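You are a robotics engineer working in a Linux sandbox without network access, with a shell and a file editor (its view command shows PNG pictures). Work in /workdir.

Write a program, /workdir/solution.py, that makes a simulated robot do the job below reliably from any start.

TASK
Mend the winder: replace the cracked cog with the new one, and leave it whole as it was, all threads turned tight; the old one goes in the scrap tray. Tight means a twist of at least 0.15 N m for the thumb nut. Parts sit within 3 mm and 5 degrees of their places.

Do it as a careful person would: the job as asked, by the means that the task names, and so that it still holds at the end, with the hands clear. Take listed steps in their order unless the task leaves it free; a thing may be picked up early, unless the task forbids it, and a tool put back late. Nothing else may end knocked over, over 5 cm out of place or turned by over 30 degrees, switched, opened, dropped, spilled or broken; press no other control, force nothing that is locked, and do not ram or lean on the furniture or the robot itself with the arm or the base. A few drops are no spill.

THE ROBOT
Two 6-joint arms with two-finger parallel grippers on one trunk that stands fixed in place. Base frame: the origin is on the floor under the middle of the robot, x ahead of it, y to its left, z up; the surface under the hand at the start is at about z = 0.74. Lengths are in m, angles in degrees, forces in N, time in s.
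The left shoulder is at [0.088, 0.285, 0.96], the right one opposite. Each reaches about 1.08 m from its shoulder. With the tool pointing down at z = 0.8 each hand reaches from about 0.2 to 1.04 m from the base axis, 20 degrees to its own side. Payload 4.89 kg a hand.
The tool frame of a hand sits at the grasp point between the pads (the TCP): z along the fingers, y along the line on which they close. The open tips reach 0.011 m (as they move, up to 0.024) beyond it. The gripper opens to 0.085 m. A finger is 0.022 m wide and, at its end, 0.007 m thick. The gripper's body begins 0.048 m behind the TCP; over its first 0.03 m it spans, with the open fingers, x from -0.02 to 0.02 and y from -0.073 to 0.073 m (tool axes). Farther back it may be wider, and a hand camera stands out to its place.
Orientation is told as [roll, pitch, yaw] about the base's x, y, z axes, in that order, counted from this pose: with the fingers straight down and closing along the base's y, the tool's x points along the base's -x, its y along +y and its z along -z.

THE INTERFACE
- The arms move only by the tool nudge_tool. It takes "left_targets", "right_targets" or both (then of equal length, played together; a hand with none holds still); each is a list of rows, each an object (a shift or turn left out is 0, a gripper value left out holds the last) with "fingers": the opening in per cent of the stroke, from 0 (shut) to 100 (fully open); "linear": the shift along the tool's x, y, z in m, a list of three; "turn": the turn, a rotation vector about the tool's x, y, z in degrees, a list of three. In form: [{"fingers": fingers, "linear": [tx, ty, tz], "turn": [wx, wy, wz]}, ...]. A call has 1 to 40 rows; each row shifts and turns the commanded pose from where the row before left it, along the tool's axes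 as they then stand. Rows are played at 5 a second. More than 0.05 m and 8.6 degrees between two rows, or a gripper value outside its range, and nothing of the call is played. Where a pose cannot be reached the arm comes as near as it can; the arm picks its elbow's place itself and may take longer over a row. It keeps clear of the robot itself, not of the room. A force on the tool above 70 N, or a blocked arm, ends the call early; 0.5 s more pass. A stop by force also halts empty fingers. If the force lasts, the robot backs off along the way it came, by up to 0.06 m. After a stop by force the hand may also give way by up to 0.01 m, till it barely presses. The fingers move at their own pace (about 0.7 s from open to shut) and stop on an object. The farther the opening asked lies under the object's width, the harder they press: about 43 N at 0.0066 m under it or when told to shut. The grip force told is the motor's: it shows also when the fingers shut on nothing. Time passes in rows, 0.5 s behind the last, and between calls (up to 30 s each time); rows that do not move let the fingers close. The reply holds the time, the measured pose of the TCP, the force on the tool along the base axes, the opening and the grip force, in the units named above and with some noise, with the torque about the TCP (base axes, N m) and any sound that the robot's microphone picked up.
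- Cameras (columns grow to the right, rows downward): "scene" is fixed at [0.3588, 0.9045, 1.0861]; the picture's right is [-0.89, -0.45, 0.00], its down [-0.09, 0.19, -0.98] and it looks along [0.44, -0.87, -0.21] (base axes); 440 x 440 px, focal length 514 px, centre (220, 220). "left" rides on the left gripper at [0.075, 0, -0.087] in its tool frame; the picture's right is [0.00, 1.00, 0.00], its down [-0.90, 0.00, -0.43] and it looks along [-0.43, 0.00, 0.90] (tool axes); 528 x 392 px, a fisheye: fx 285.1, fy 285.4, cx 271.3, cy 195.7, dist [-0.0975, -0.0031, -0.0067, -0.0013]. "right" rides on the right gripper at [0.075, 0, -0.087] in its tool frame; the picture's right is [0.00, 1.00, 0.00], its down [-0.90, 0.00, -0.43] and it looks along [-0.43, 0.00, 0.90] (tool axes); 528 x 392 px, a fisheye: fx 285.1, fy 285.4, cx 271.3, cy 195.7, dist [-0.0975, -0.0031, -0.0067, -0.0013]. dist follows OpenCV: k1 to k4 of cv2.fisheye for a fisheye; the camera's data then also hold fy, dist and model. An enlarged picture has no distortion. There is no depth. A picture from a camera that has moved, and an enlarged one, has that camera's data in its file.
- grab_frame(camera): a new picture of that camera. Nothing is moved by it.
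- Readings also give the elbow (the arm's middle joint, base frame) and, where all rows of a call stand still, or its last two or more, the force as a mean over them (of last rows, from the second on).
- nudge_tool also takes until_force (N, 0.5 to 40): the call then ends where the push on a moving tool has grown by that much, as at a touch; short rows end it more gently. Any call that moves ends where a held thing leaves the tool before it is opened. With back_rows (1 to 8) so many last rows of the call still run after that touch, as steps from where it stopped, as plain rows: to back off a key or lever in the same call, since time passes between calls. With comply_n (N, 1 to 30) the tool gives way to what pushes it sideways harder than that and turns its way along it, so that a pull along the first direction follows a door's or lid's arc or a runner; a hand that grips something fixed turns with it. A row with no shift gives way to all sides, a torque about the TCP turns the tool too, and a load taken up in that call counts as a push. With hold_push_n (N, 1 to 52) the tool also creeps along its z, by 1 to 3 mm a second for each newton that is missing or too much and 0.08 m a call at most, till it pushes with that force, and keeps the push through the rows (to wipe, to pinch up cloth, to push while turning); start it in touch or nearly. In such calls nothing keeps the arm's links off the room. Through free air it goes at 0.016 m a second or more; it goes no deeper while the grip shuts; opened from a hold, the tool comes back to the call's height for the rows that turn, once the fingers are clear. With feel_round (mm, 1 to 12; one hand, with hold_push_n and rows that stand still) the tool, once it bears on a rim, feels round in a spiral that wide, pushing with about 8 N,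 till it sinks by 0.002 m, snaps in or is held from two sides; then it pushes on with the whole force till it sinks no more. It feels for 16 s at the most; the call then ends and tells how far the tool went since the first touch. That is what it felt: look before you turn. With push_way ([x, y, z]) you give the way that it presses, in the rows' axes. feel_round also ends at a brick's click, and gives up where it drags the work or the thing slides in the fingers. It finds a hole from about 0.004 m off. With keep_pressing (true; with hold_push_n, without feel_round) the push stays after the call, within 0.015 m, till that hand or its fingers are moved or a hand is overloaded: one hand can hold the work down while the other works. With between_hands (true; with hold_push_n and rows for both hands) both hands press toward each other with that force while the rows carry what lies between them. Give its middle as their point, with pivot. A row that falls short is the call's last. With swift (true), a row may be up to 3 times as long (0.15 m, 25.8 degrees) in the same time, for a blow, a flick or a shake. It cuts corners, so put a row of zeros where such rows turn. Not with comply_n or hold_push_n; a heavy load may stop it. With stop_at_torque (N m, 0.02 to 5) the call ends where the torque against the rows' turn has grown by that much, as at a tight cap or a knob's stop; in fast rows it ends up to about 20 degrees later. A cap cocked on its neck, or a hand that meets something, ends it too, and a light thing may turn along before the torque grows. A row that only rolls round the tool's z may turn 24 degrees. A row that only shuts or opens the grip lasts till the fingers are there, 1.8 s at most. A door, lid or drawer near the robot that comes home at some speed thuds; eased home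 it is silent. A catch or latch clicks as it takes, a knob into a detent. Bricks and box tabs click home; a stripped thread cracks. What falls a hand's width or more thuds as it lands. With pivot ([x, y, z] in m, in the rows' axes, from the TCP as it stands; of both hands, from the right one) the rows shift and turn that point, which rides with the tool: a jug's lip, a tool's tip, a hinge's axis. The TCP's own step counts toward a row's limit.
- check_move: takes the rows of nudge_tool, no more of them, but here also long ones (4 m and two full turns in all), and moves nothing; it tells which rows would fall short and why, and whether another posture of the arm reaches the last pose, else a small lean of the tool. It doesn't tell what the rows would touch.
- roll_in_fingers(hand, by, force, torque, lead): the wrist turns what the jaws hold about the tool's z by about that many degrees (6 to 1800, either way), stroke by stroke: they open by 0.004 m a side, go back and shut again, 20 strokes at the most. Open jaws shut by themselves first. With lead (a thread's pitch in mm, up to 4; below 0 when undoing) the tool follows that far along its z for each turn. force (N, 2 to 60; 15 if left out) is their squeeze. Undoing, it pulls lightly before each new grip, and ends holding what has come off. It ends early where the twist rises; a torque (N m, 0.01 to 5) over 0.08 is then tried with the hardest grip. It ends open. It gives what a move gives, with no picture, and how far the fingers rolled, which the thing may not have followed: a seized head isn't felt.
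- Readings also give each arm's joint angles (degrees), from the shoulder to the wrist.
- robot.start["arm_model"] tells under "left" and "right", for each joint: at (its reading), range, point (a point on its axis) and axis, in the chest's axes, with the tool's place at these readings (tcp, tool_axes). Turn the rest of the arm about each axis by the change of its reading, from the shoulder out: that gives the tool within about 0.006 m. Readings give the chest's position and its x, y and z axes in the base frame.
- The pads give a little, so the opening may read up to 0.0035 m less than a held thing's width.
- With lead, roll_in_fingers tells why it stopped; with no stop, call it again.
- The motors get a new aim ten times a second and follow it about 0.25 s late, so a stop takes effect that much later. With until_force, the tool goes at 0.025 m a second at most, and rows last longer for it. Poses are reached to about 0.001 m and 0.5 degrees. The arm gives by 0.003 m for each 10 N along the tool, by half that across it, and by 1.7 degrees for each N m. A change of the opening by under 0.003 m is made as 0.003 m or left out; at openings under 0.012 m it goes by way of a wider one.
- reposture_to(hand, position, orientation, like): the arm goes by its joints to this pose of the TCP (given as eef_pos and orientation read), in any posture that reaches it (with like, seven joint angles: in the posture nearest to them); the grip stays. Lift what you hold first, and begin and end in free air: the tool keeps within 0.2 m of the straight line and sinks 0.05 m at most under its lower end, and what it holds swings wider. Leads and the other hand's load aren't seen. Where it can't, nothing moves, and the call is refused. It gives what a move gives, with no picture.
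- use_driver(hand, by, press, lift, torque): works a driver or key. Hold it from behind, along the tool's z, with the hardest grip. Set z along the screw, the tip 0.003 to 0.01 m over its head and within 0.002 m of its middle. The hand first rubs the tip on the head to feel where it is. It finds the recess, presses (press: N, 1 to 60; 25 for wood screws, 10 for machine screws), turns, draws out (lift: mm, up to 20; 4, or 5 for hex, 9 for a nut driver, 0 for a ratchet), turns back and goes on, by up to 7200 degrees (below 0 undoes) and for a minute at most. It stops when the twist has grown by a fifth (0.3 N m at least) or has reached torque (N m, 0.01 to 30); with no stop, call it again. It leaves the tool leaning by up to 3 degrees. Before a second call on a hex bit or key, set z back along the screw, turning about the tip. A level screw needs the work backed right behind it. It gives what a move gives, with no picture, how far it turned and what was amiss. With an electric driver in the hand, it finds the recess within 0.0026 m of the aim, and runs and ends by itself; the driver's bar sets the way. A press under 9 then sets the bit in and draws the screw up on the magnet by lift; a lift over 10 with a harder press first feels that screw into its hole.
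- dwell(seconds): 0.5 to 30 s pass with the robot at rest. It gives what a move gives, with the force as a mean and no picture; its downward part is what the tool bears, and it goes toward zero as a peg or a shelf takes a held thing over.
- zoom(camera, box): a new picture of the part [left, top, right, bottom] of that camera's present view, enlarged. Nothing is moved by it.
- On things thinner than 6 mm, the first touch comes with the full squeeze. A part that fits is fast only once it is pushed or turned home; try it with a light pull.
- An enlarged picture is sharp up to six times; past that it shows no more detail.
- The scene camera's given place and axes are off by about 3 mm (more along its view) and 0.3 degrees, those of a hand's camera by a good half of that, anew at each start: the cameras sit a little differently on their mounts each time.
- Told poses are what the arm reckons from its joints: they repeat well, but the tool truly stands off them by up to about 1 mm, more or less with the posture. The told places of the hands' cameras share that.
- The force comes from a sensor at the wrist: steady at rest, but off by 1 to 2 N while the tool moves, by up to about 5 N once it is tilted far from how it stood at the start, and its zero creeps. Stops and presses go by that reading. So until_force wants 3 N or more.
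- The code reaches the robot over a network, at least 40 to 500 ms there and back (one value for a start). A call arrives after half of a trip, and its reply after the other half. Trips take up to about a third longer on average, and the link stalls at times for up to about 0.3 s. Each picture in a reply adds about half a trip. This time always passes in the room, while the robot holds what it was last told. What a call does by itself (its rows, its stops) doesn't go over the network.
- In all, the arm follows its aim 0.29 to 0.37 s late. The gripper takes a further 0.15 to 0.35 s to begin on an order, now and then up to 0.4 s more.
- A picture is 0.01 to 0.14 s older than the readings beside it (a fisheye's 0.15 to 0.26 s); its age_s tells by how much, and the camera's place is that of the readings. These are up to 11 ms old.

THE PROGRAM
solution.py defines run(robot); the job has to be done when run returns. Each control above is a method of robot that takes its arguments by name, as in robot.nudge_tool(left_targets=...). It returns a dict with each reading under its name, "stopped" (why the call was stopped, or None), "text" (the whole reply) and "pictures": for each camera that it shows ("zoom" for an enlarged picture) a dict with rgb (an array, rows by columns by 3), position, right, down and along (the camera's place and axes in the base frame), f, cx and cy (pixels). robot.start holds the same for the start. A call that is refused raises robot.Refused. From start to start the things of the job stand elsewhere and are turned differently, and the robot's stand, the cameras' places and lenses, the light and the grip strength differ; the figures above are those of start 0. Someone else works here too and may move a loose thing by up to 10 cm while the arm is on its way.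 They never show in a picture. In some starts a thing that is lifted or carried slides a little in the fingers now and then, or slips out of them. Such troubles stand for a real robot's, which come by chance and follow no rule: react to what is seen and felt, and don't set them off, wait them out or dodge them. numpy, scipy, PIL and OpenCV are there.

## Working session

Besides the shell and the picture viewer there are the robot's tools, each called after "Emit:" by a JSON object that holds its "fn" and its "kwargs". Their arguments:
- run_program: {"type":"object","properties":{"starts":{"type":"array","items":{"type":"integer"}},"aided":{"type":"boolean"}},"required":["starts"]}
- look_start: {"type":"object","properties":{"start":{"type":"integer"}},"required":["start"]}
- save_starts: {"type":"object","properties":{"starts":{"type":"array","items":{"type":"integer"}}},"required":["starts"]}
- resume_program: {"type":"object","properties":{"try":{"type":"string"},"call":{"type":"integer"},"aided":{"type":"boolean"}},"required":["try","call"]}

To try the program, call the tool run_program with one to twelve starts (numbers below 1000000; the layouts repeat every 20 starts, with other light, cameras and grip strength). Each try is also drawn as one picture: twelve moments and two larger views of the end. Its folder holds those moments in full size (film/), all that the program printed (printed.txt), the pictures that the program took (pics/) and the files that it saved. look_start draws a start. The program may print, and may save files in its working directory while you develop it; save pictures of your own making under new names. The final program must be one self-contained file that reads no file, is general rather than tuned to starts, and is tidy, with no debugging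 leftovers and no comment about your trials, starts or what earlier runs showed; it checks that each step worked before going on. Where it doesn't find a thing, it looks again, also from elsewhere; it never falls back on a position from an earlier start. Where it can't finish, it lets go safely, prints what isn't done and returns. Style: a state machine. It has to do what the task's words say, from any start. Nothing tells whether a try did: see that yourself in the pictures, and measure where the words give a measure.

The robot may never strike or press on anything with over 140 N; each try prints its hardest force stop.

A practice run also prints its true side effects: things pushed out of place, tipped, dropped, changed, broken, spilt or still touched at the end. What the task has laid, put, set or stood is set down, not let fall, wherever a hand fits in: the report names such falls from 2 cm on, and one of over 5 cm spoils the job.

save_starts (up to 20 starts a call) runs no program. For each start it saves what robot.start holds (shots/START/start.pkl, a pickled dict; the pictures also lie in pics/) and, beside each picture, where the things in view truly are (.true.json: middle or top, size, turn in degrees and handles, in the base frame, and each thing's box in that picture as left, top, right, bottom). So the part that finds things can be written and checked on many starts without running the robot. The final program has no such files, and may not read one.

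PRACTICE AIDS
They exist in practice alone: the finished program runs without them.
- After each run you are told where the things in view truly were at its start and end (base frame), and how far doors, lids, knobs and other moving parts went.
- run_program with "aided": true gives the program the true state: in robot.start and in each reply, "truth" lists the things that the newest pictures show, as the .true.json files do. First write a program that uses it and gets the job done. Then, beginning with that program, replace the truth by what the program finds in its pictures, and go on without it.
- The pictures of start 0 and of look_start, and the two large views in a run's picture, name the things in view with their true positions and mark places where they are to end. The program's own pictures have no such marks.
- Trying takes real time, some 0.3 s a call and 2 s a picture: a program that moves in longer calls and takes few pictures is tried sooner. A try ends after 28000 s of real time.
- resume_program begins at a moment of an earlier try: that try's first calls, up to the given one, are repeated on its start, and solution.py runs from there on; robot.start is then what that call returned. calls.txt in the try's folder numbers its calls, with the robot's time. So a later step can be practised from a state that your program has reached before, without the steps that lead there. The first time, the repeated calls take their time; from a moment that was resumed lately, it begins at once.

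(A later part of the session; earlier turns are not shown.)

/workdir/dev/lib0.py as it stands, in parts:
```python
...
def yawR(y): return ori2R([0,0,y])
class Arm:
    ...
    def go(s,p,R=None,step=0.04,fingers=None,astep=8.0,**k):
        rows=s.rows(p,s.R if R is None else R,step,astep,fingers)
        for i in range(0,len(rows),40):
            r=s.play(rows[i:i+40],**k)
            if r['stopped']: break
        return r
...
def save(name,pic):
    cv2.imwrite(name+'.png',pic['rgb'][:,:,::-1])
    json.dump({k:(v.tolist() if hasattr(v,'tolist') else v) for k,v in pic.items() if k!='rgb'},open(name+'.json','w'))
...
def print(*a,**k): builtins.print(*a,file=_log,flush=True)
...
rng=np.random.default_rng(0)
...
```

View /workdir/out/m.png

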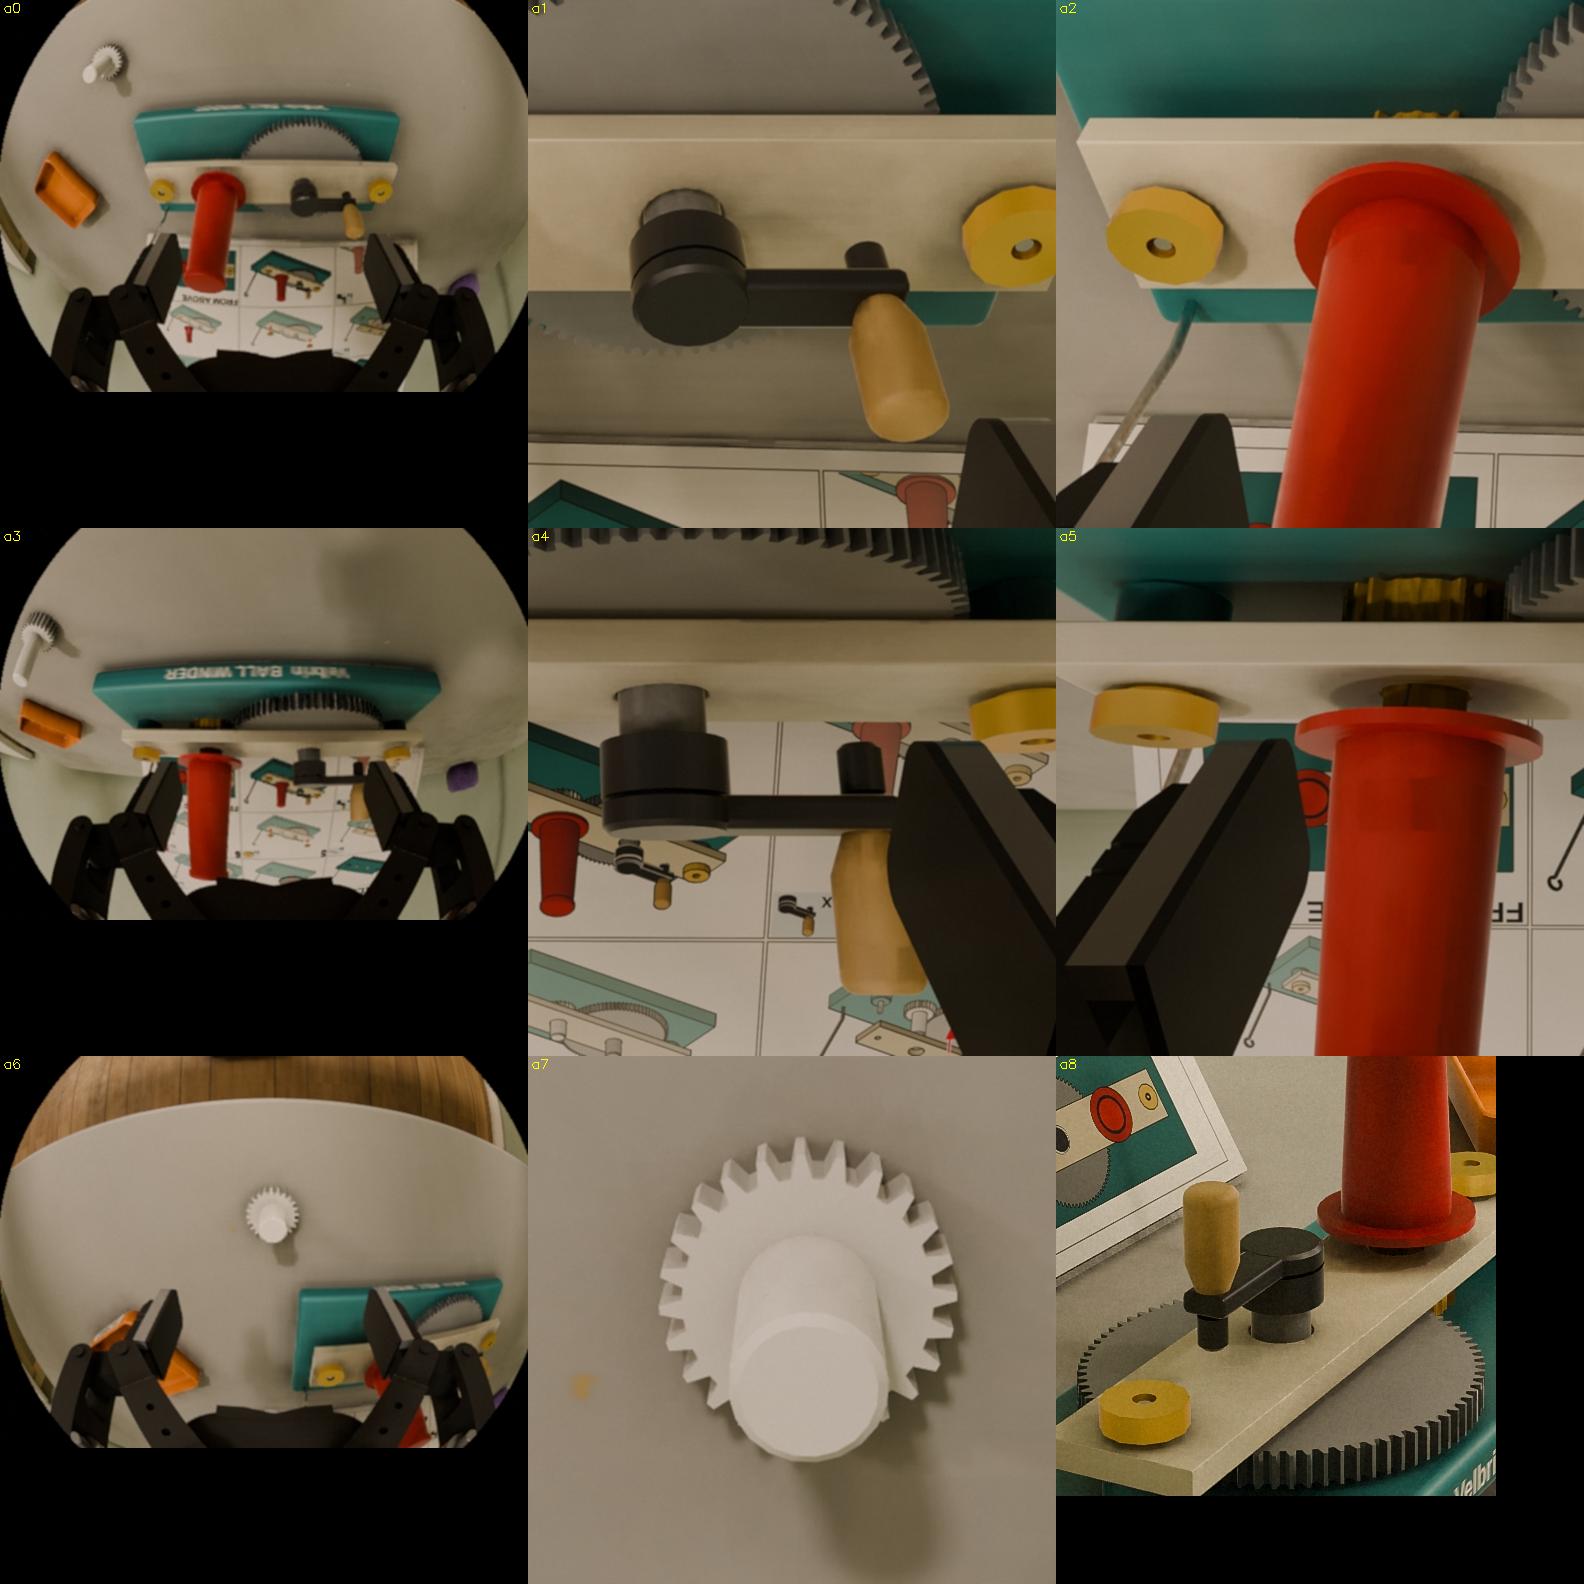

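View /workdir/out/m2.png

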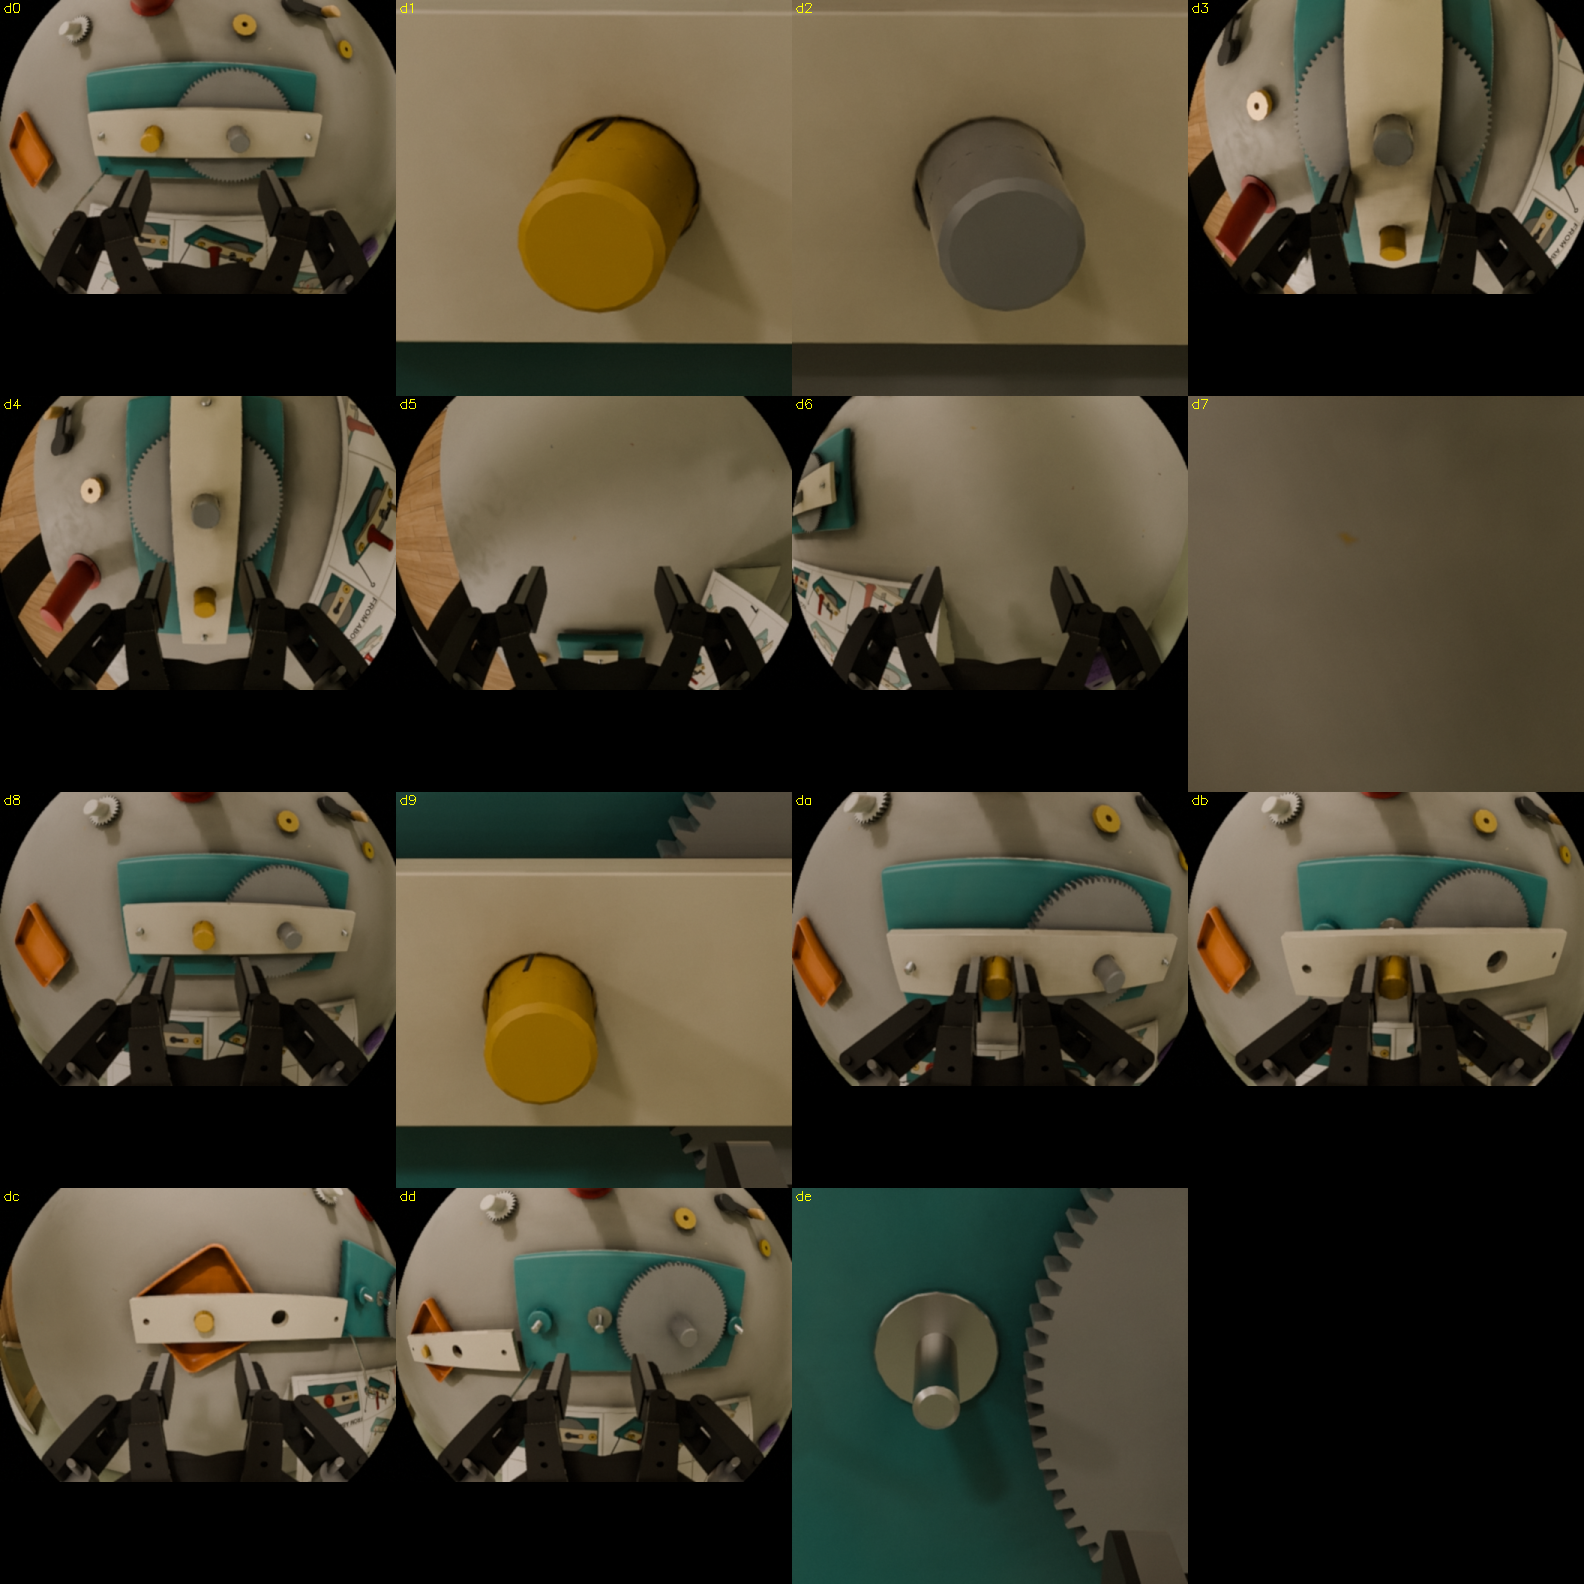

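```bash
cd /workdir; tail -20 runs/013_start1/solution.py; head -c 6000 runs/013_start1/log.txt; ls runs/014_start1/pics | head; head -5 runs/014_start1/calls.txt | cut -c1-300
```

```text
        A.go(A.p+e*[1,1,abs(e[2])>0.0005],R@Rot.from_rotvec([*rng.uniform(-.12,.12,2),0],degrees=True).as_matrix() if i>1 else R)
    return i
def run(robot):
    L=Arm(robot,'left')
    def o(tag):
        r=L.last; eR=Rot.from_matrix(ori2R(r['left_orientation'])@L.R.T).as_rotvec(degrees=True)
        print(tag,np.round((np.array(r['left_eef_pos'])-L.p)*1e3,1),np.round(eR,1),r['left_force'],r['left_joint angles'],extra(r)[:30])
    L.go([0.6,0.45,0.8],yawR(0),fingers=0); o('a')
    for i in range(4):
        L.play([{'turn':[0.04,0,0]}]*10); o('t0.04x10')
    for i in range(4):
        L.play([{'turn':[-0.04,0,0]}]*10); o('t-0.04x10')
    for i in range(3):
        k=fine(L,[0.6+0.001*i,0.45,0.8]); o(f'fine{k}')
    for i in range(5):
        L.go([0.6,0.45,0.772]);  k=fine(L,[0.6,0.45,0.772]); o(f'fine{k}')
        L.go([*L.p[:2],0.75],step=0.002,until_force=6); o('touch')
    L.go([0.6,0.45,0.8]); o('up')
    for i in range(12):
        L.go(L.p+[0.0002,0,0]); o('dx')
a [-0.8  0.1  0.2] [0.1 0.  0.1] [1.0, -0.6, 0.1] [-17.5, 24.5, 0.0, 116.5, 141.1, 90.1, -17.4] 
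t0.04x10 [-0.9  0.4 -0.2] [-0.6  0.1  0.1] [1.5, -0.7, 0.6] [-17.8, 24.5, 0.0, 116.3, 140.6, 89.5, -17.8] 
t0.04x10 [-0.9  0.3 -0.1] [-0.6  0.1  0.1] [0.8, -0.8, 0.2] [-17.8, 24.5, 0.0, 116.3, 140.6, 89.5, -17.8] 
t0.04x10 [-0.9  0.3 -0.1] [-1.  -0.1  0.1] [0.4, -0.7, 0.5] [-18.1, 24.5, 0.0, 116.5, 140.7, 89.0, -18.0] 
t0.04x10 [-0.9  0.5 -0. ] [-1.7  0.1  0.1] [0.5, -1.0, 0.5] [-18.4, 24.5, 0.0, 116.3, 140.1, 88.4, -18.3] 
t-0.04x10 [-0.9  0.3 -0. ] [-1.  -0.1  0.1] [0.3, -1.4, 0.3] [-18.1, 24.5, 0.0, 116.5, 140.7, 89.0, -18.0] 
t-0.04x10 [-0.9  0.4 -0. ] [-1.  -0.1  0.1] [0.3, -1.0, 0.8] [-18.1, 24.5, 0.0, 116.5, 140.7, 89.0, -18.0] 
t-0.04x10 [-0.9  0.3 -0. ] [-0.6  0.1  0.1] [-0.2, -1.1, 0.6] [-17.8, 24.5, 0.0, 116.3, 140.6, 89.5, -17.8] 
t-0.04x10 [-0.9  0.1 -0. ] [ 0.1 -0.1  0.1] [0.2, -1.1, -0.1] [-17.6, 24.5, 0.0, 116.6, 141.2, 90.0, -17.5] 
fine7 [0.  0.9 0.1] [0.2 0.  0.1] [0.1, -0.4, 0.7] [-17.6, 24.6, 0.0, 116.4, 141.1, 90.0, -17.5] 
fine7 [-0.4  0.8  0.4] [ 0.2 -0.   0.1] [0.8, -0.8, -0.1] [-17.6, 24.6, 0.0, 116.4, 141.1, 90.0, -17.5] 
fine7 [-0.2  0.2  0.3] [0.2 0.  0.1] [-0.2, -0.7, -0.5] [-17.4, 24.8, 0.0, 115.9, 140.9, 90.0, -17.3] 
fine7 [-0.4 -0.1  0.4] [0.2 0.  0.1] [-0.4, 0.0, -0.2] [-17.5, 27.9, 0.0, 117.1, 145.2, 90.0, -17.4] 
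touch [-0.6  0.3  0. ] [0.2 0.  0.1] [-0.3, -1.2, 0.4] [-17.5, 29.0, 0.0, 117.3, 146.5, 90.0, -17.4] stopped in row 7 (left hand): 
fine7 [-0.1  0.7 -0.1] [0.1 0.1 0.1] [0.5, -0.6, -0.9] [-17.5, 28.0, 0.0, 117.1, 145.2, 90.0, -17.4] 
touch [-0.3  0.4  0. ] [0.1 0.1 0.1] [0.6, -0.8, 0.4] [-17.5, 29.1, 0.0, 117.2, 146.4, 90.0, -17.4] stopped in row 7 (left hand): 
fine0 [ 0.1  0.2 -0.1] [0.1 0.  0.1] [-0.4, -0.5, -0.1] [-17.5, 28.0, 0.0, 117.1, 145.3, 90.0, -17.4] 
touch [-0.   0.2  0. ] [0.1 0.1 0.1] [-0.3, -1.3, 1.4] [-17.5, 29.1, 0.0, 117.3, 146.4, 90.0, -17.4] stopped in row 7 (left hand): 
fine0 [0.  0.1 0.3] [0.1 0.  0.1] [0.0, 0.0, -0.7] [-17.5, 27.9, 0.0, 117.2, 145.3, 90.0, -17.4] 
touch [0. 0. 0.] [0.1 0.1 0.1] [0.3, -0.3, 0.7] [-17.5, 29.0, 0.0, 117.3, 146.5, 90.0, -17.4] stopped in row 6 (left hand): 
fine0 [-0.1 -0.2 -0.4] [0.1 0.1 0.1] [-0.6, -0.5, -1.6] [-17.5, 28.0, 0.0, 117.2, 145.4, 90.0, -17.4] 
touch [0.5 0.3 0. ] [0.1 0.1 0.1] [0.0, -0.9, 0.8] [-17.5, 29.1, 0.0, 117.2, 146.4, 90.0, -17.4] stopped in row 7 (left hand): 
up [ 0.   0.9 -0.1] [0.1 0.  0.1] [-0.2, -0.4, -0.7] [-17.6, 24.6, 0.0, 116.5, 141.3, 90.0, -17.5] 
dx [-0.5  0.9 -0. ] [0.1 0.1 0.1] [-0.1, -1.0, 0.5] [-17.6, 24.6, 0.0, 116.5, 141.2, 90.0, -17.5] 
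dx [-0.7  0.9 -0. ] [0.1 0.1 0.1] [0.1, -0.4, 0.2] [-17.6, 24.6, 0.0, 116.5, 141.2, 90.0, -17.5] 
dx [ 0.7  0.2 -0.1] [0.1 0.1 0.1] [0.5, -1.1, 0.1] [-17.5, 24.7, 0.0, 116.2, 141.1, 90.0, -17.4] 
dx [ 0.5  0.2 -0. ] [0.1 0.1 0.1] [0.5, -0.7, 0.1] [-17.5, 24.7, 0.0, 116.2, 141.1, 90.0, -17.4] 
dx [ 0.3  0.2 -0.1] [0.1 0.1 0.1] [0.4, -0.7, 0.4] [-17.5, 24.7, 0.0, 116.2, 141.1, 90.0, -17.4] 
dx [ 0.1  0.2 -0.1] [0.1 0.1 0.1] [0.7, -0.6, 0.2] [-17.5, 24.7, 0.0, 116.2, 141.1, 90.0, -17.4] 
dx [-0.1  0.2 -0.1] [0.1 0.1 0.1] [0.3, -0.7, 0.5] [-17.5, 24.7, 0.0, 116.2, 141.1, 90.0, -17.4] 
dx [-0.3  0.2 -0.1] [0.1 0.1 0.1] [0.9, -0.8, 0.2] [-17.5, 24.7, 0.0, 116.2, 141.1, 90.0, -17.4] 
dx [0.3 0.8 0.1] [0.1 0.1 0.1] [0.1, -0.6, 0.3] [-17.5, 24.8, 0.0, 116.1, 141.0, 90.0, -17.4] 
dx [0.1 0.7 0.2] [0.1 0.1 0.1] [0.0, -1.0, 0.2] [-17.5, 24.8, 0.0, 116.1, 141.0, 90.0, -17.4] 
dx [-0.1  0.7  0.1] [0.1 0.1 0.1] [-0.2, -0.4, 0.2] [-17.5, 24.8, 0.0, 116.1, 141.0, 90.0, -17.4] 
dx [-0.3  0.8  0.2] [0.1 0.1 0.1] [0.2, -0.6, 0.7] [-17.5, 24.8, 0.0, 116.1, 141.0, 90.0, -17.4] 
230_left.json
230_left.png
238_left.json
238_left.png
243_left.json
243_left.png
252_left.json
252_left.png
264_left.json
264_left.png
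1 2.6 s nudge_tool
2 6.0 s nudge_tool
3 7.0 s nudge_tool
4 8.1 s nudge_tool
5 9.2 s nudge_tool
```

```bash
cd /workdir; cat > dev/e12.py <<'EOF'
def run(robot):
    L=Arm(robot,'left')
    out=[]
    for c,yaw in (([0.6,0.45,0.82],0),([0.7,0.5,0.82],60)):
        c=np.array(c)
        L.go(c,yawR(yaw),fingers=40)
        for i in range(60):
            d=np.round(rng.uniform(-2,2,3)*[1,1,0])*0+np.round(rng.uniform(-2,2,3)*[1,1,0],1)
            r=L.go(c+d*1e-3)
            out.append([*L.p,*r['left_eef_pos'],*r['left_orientation'],*r['left_joint angles']])
    np.save('lat.npy',np.array(out))
EOF
cat dev/lib0.py dev/e12.py > solution.py
```

```text
(no output)
```

Emit:
{"fn": "run_program", "kwargs": {"starts": [1], "aided": true}}

```text
start 1: the program ran to its end; ended at 134 s after 122 calls; force stops 0; side effects: none; picture: runs/015_start1/film.png
truly, at the start (base frame, m): large gear middle [0.65, 0.19, 0.785], turned -90.0 degrees; cog middle [0.541, -0.012, 0.761], turned -110.0 degrees; gear cover middle [0.65, 0.16, 0.78], turned -90.0 degrees; yarn core middle [0.65, 0.112, 0.841], turned -90.0 degrees; thumb nut middle [0.65, 0.267, 0.79], turned -90.0 degrees; thumb nut middle [0.65, 0.054, 0.79], turned -90.0 degrees; crank middle [0.65, 0.207, 0.819], turned -90.0 degrees; scrap top [0.675, -0.082, 0.744], turned 101.0 degrees; scrap tray middle [0.675, -0.082, 0.752], turned 101.0 degrees; leaflet middle [0.864, 0.023, 0.873], turned -90.0 degrees
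truly, at the end (base frame, m): large gear middle [0.65, 0.19, 0.785], turned -90.0 degrees; cog middle [0.541, -0.012, 0.761], turned -110.0 degrees; gear cover middle [0.65, 0.16, 0.78], turned -90.0 degrees; yarn core middle [0.65, 0.112, 0.841], turned -90.0 degrees; thumb nut middle [0.65, 0.267, 0.79], turned -90.0 degrees; thumb nut middle [0.65, 0.054, 0.79], turned -90.0 degrees; crank middle [0.65, 0.207, 0.819], turned -90.0 degrees; scrap top [0.675, -0.082, 0.744], turned 101.0 degrees; scrap tray middle [0.675, -0.082, 0.752], turned 101.0 degrees; winder base middle [0.653, 0.143, 0.811], turned -90.0 degrees; yarn cake middle [1.03, 0.67, 0.775], turned 180.0 degrees; leaflet middle [0.864, 0.023, 0.873], turned -90.0 degrees
```

```bash
cd /workdir; python3 -c "
import matplotlib" 2>&1; cat > /tmp/p.py <<'EOF'
import numpy as np,cv2
a=np.load('runs/015_start1/lat.npy')
im=np.full((700,1400,3),255,np.uint8)
for k,c in enumerate(([0.6,0.45],[0.7,0.5])):
    b=a[60*k:60*k+60]
    f=lambda p:(int(350+700*k+(p[0]-c[0])*1e5*1.2),int(350-(p[1]-c[1])*1e5*1.2))
    for r in b:
        cv2.line(im,f(r[:2]),f(r[3:5]),(200,200,200),1); cv2.circle(im,f(r[:2]),2,(255,0,0),-1); cv2.circle(im,f(r[3:5]),4,(0,0,255),1)
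    e=(b[:,3:6]-b[:,:3])*1e3; print(e.mean(0),e.std(0))
    d=np.diff(b[:,:2],axis=0)*1e3
    print('err along step',np.mean(np.sum(e[1:,:2]*d,1)/np.linalg.norm(d,axis=1)))
cv2.imwrite('out/m.png',im)
EOF
python3 /tmp/p.py
```

```text
Traceback (most recent call last):
  File "<string>", line 2, in <module>
    import matplotlib
ModuleNotFoundError: No module named 'matplotlib'
[-0.31554899  0.47949527  0.17225288] [0.25850015 0.33738784 0.32188216]
err along step -0.11636111753420174
[-0.32611024  0.410928    0.16884351] [0.32444235 0.26771623 0.16782065]
err along step -0.15445304310991306
```

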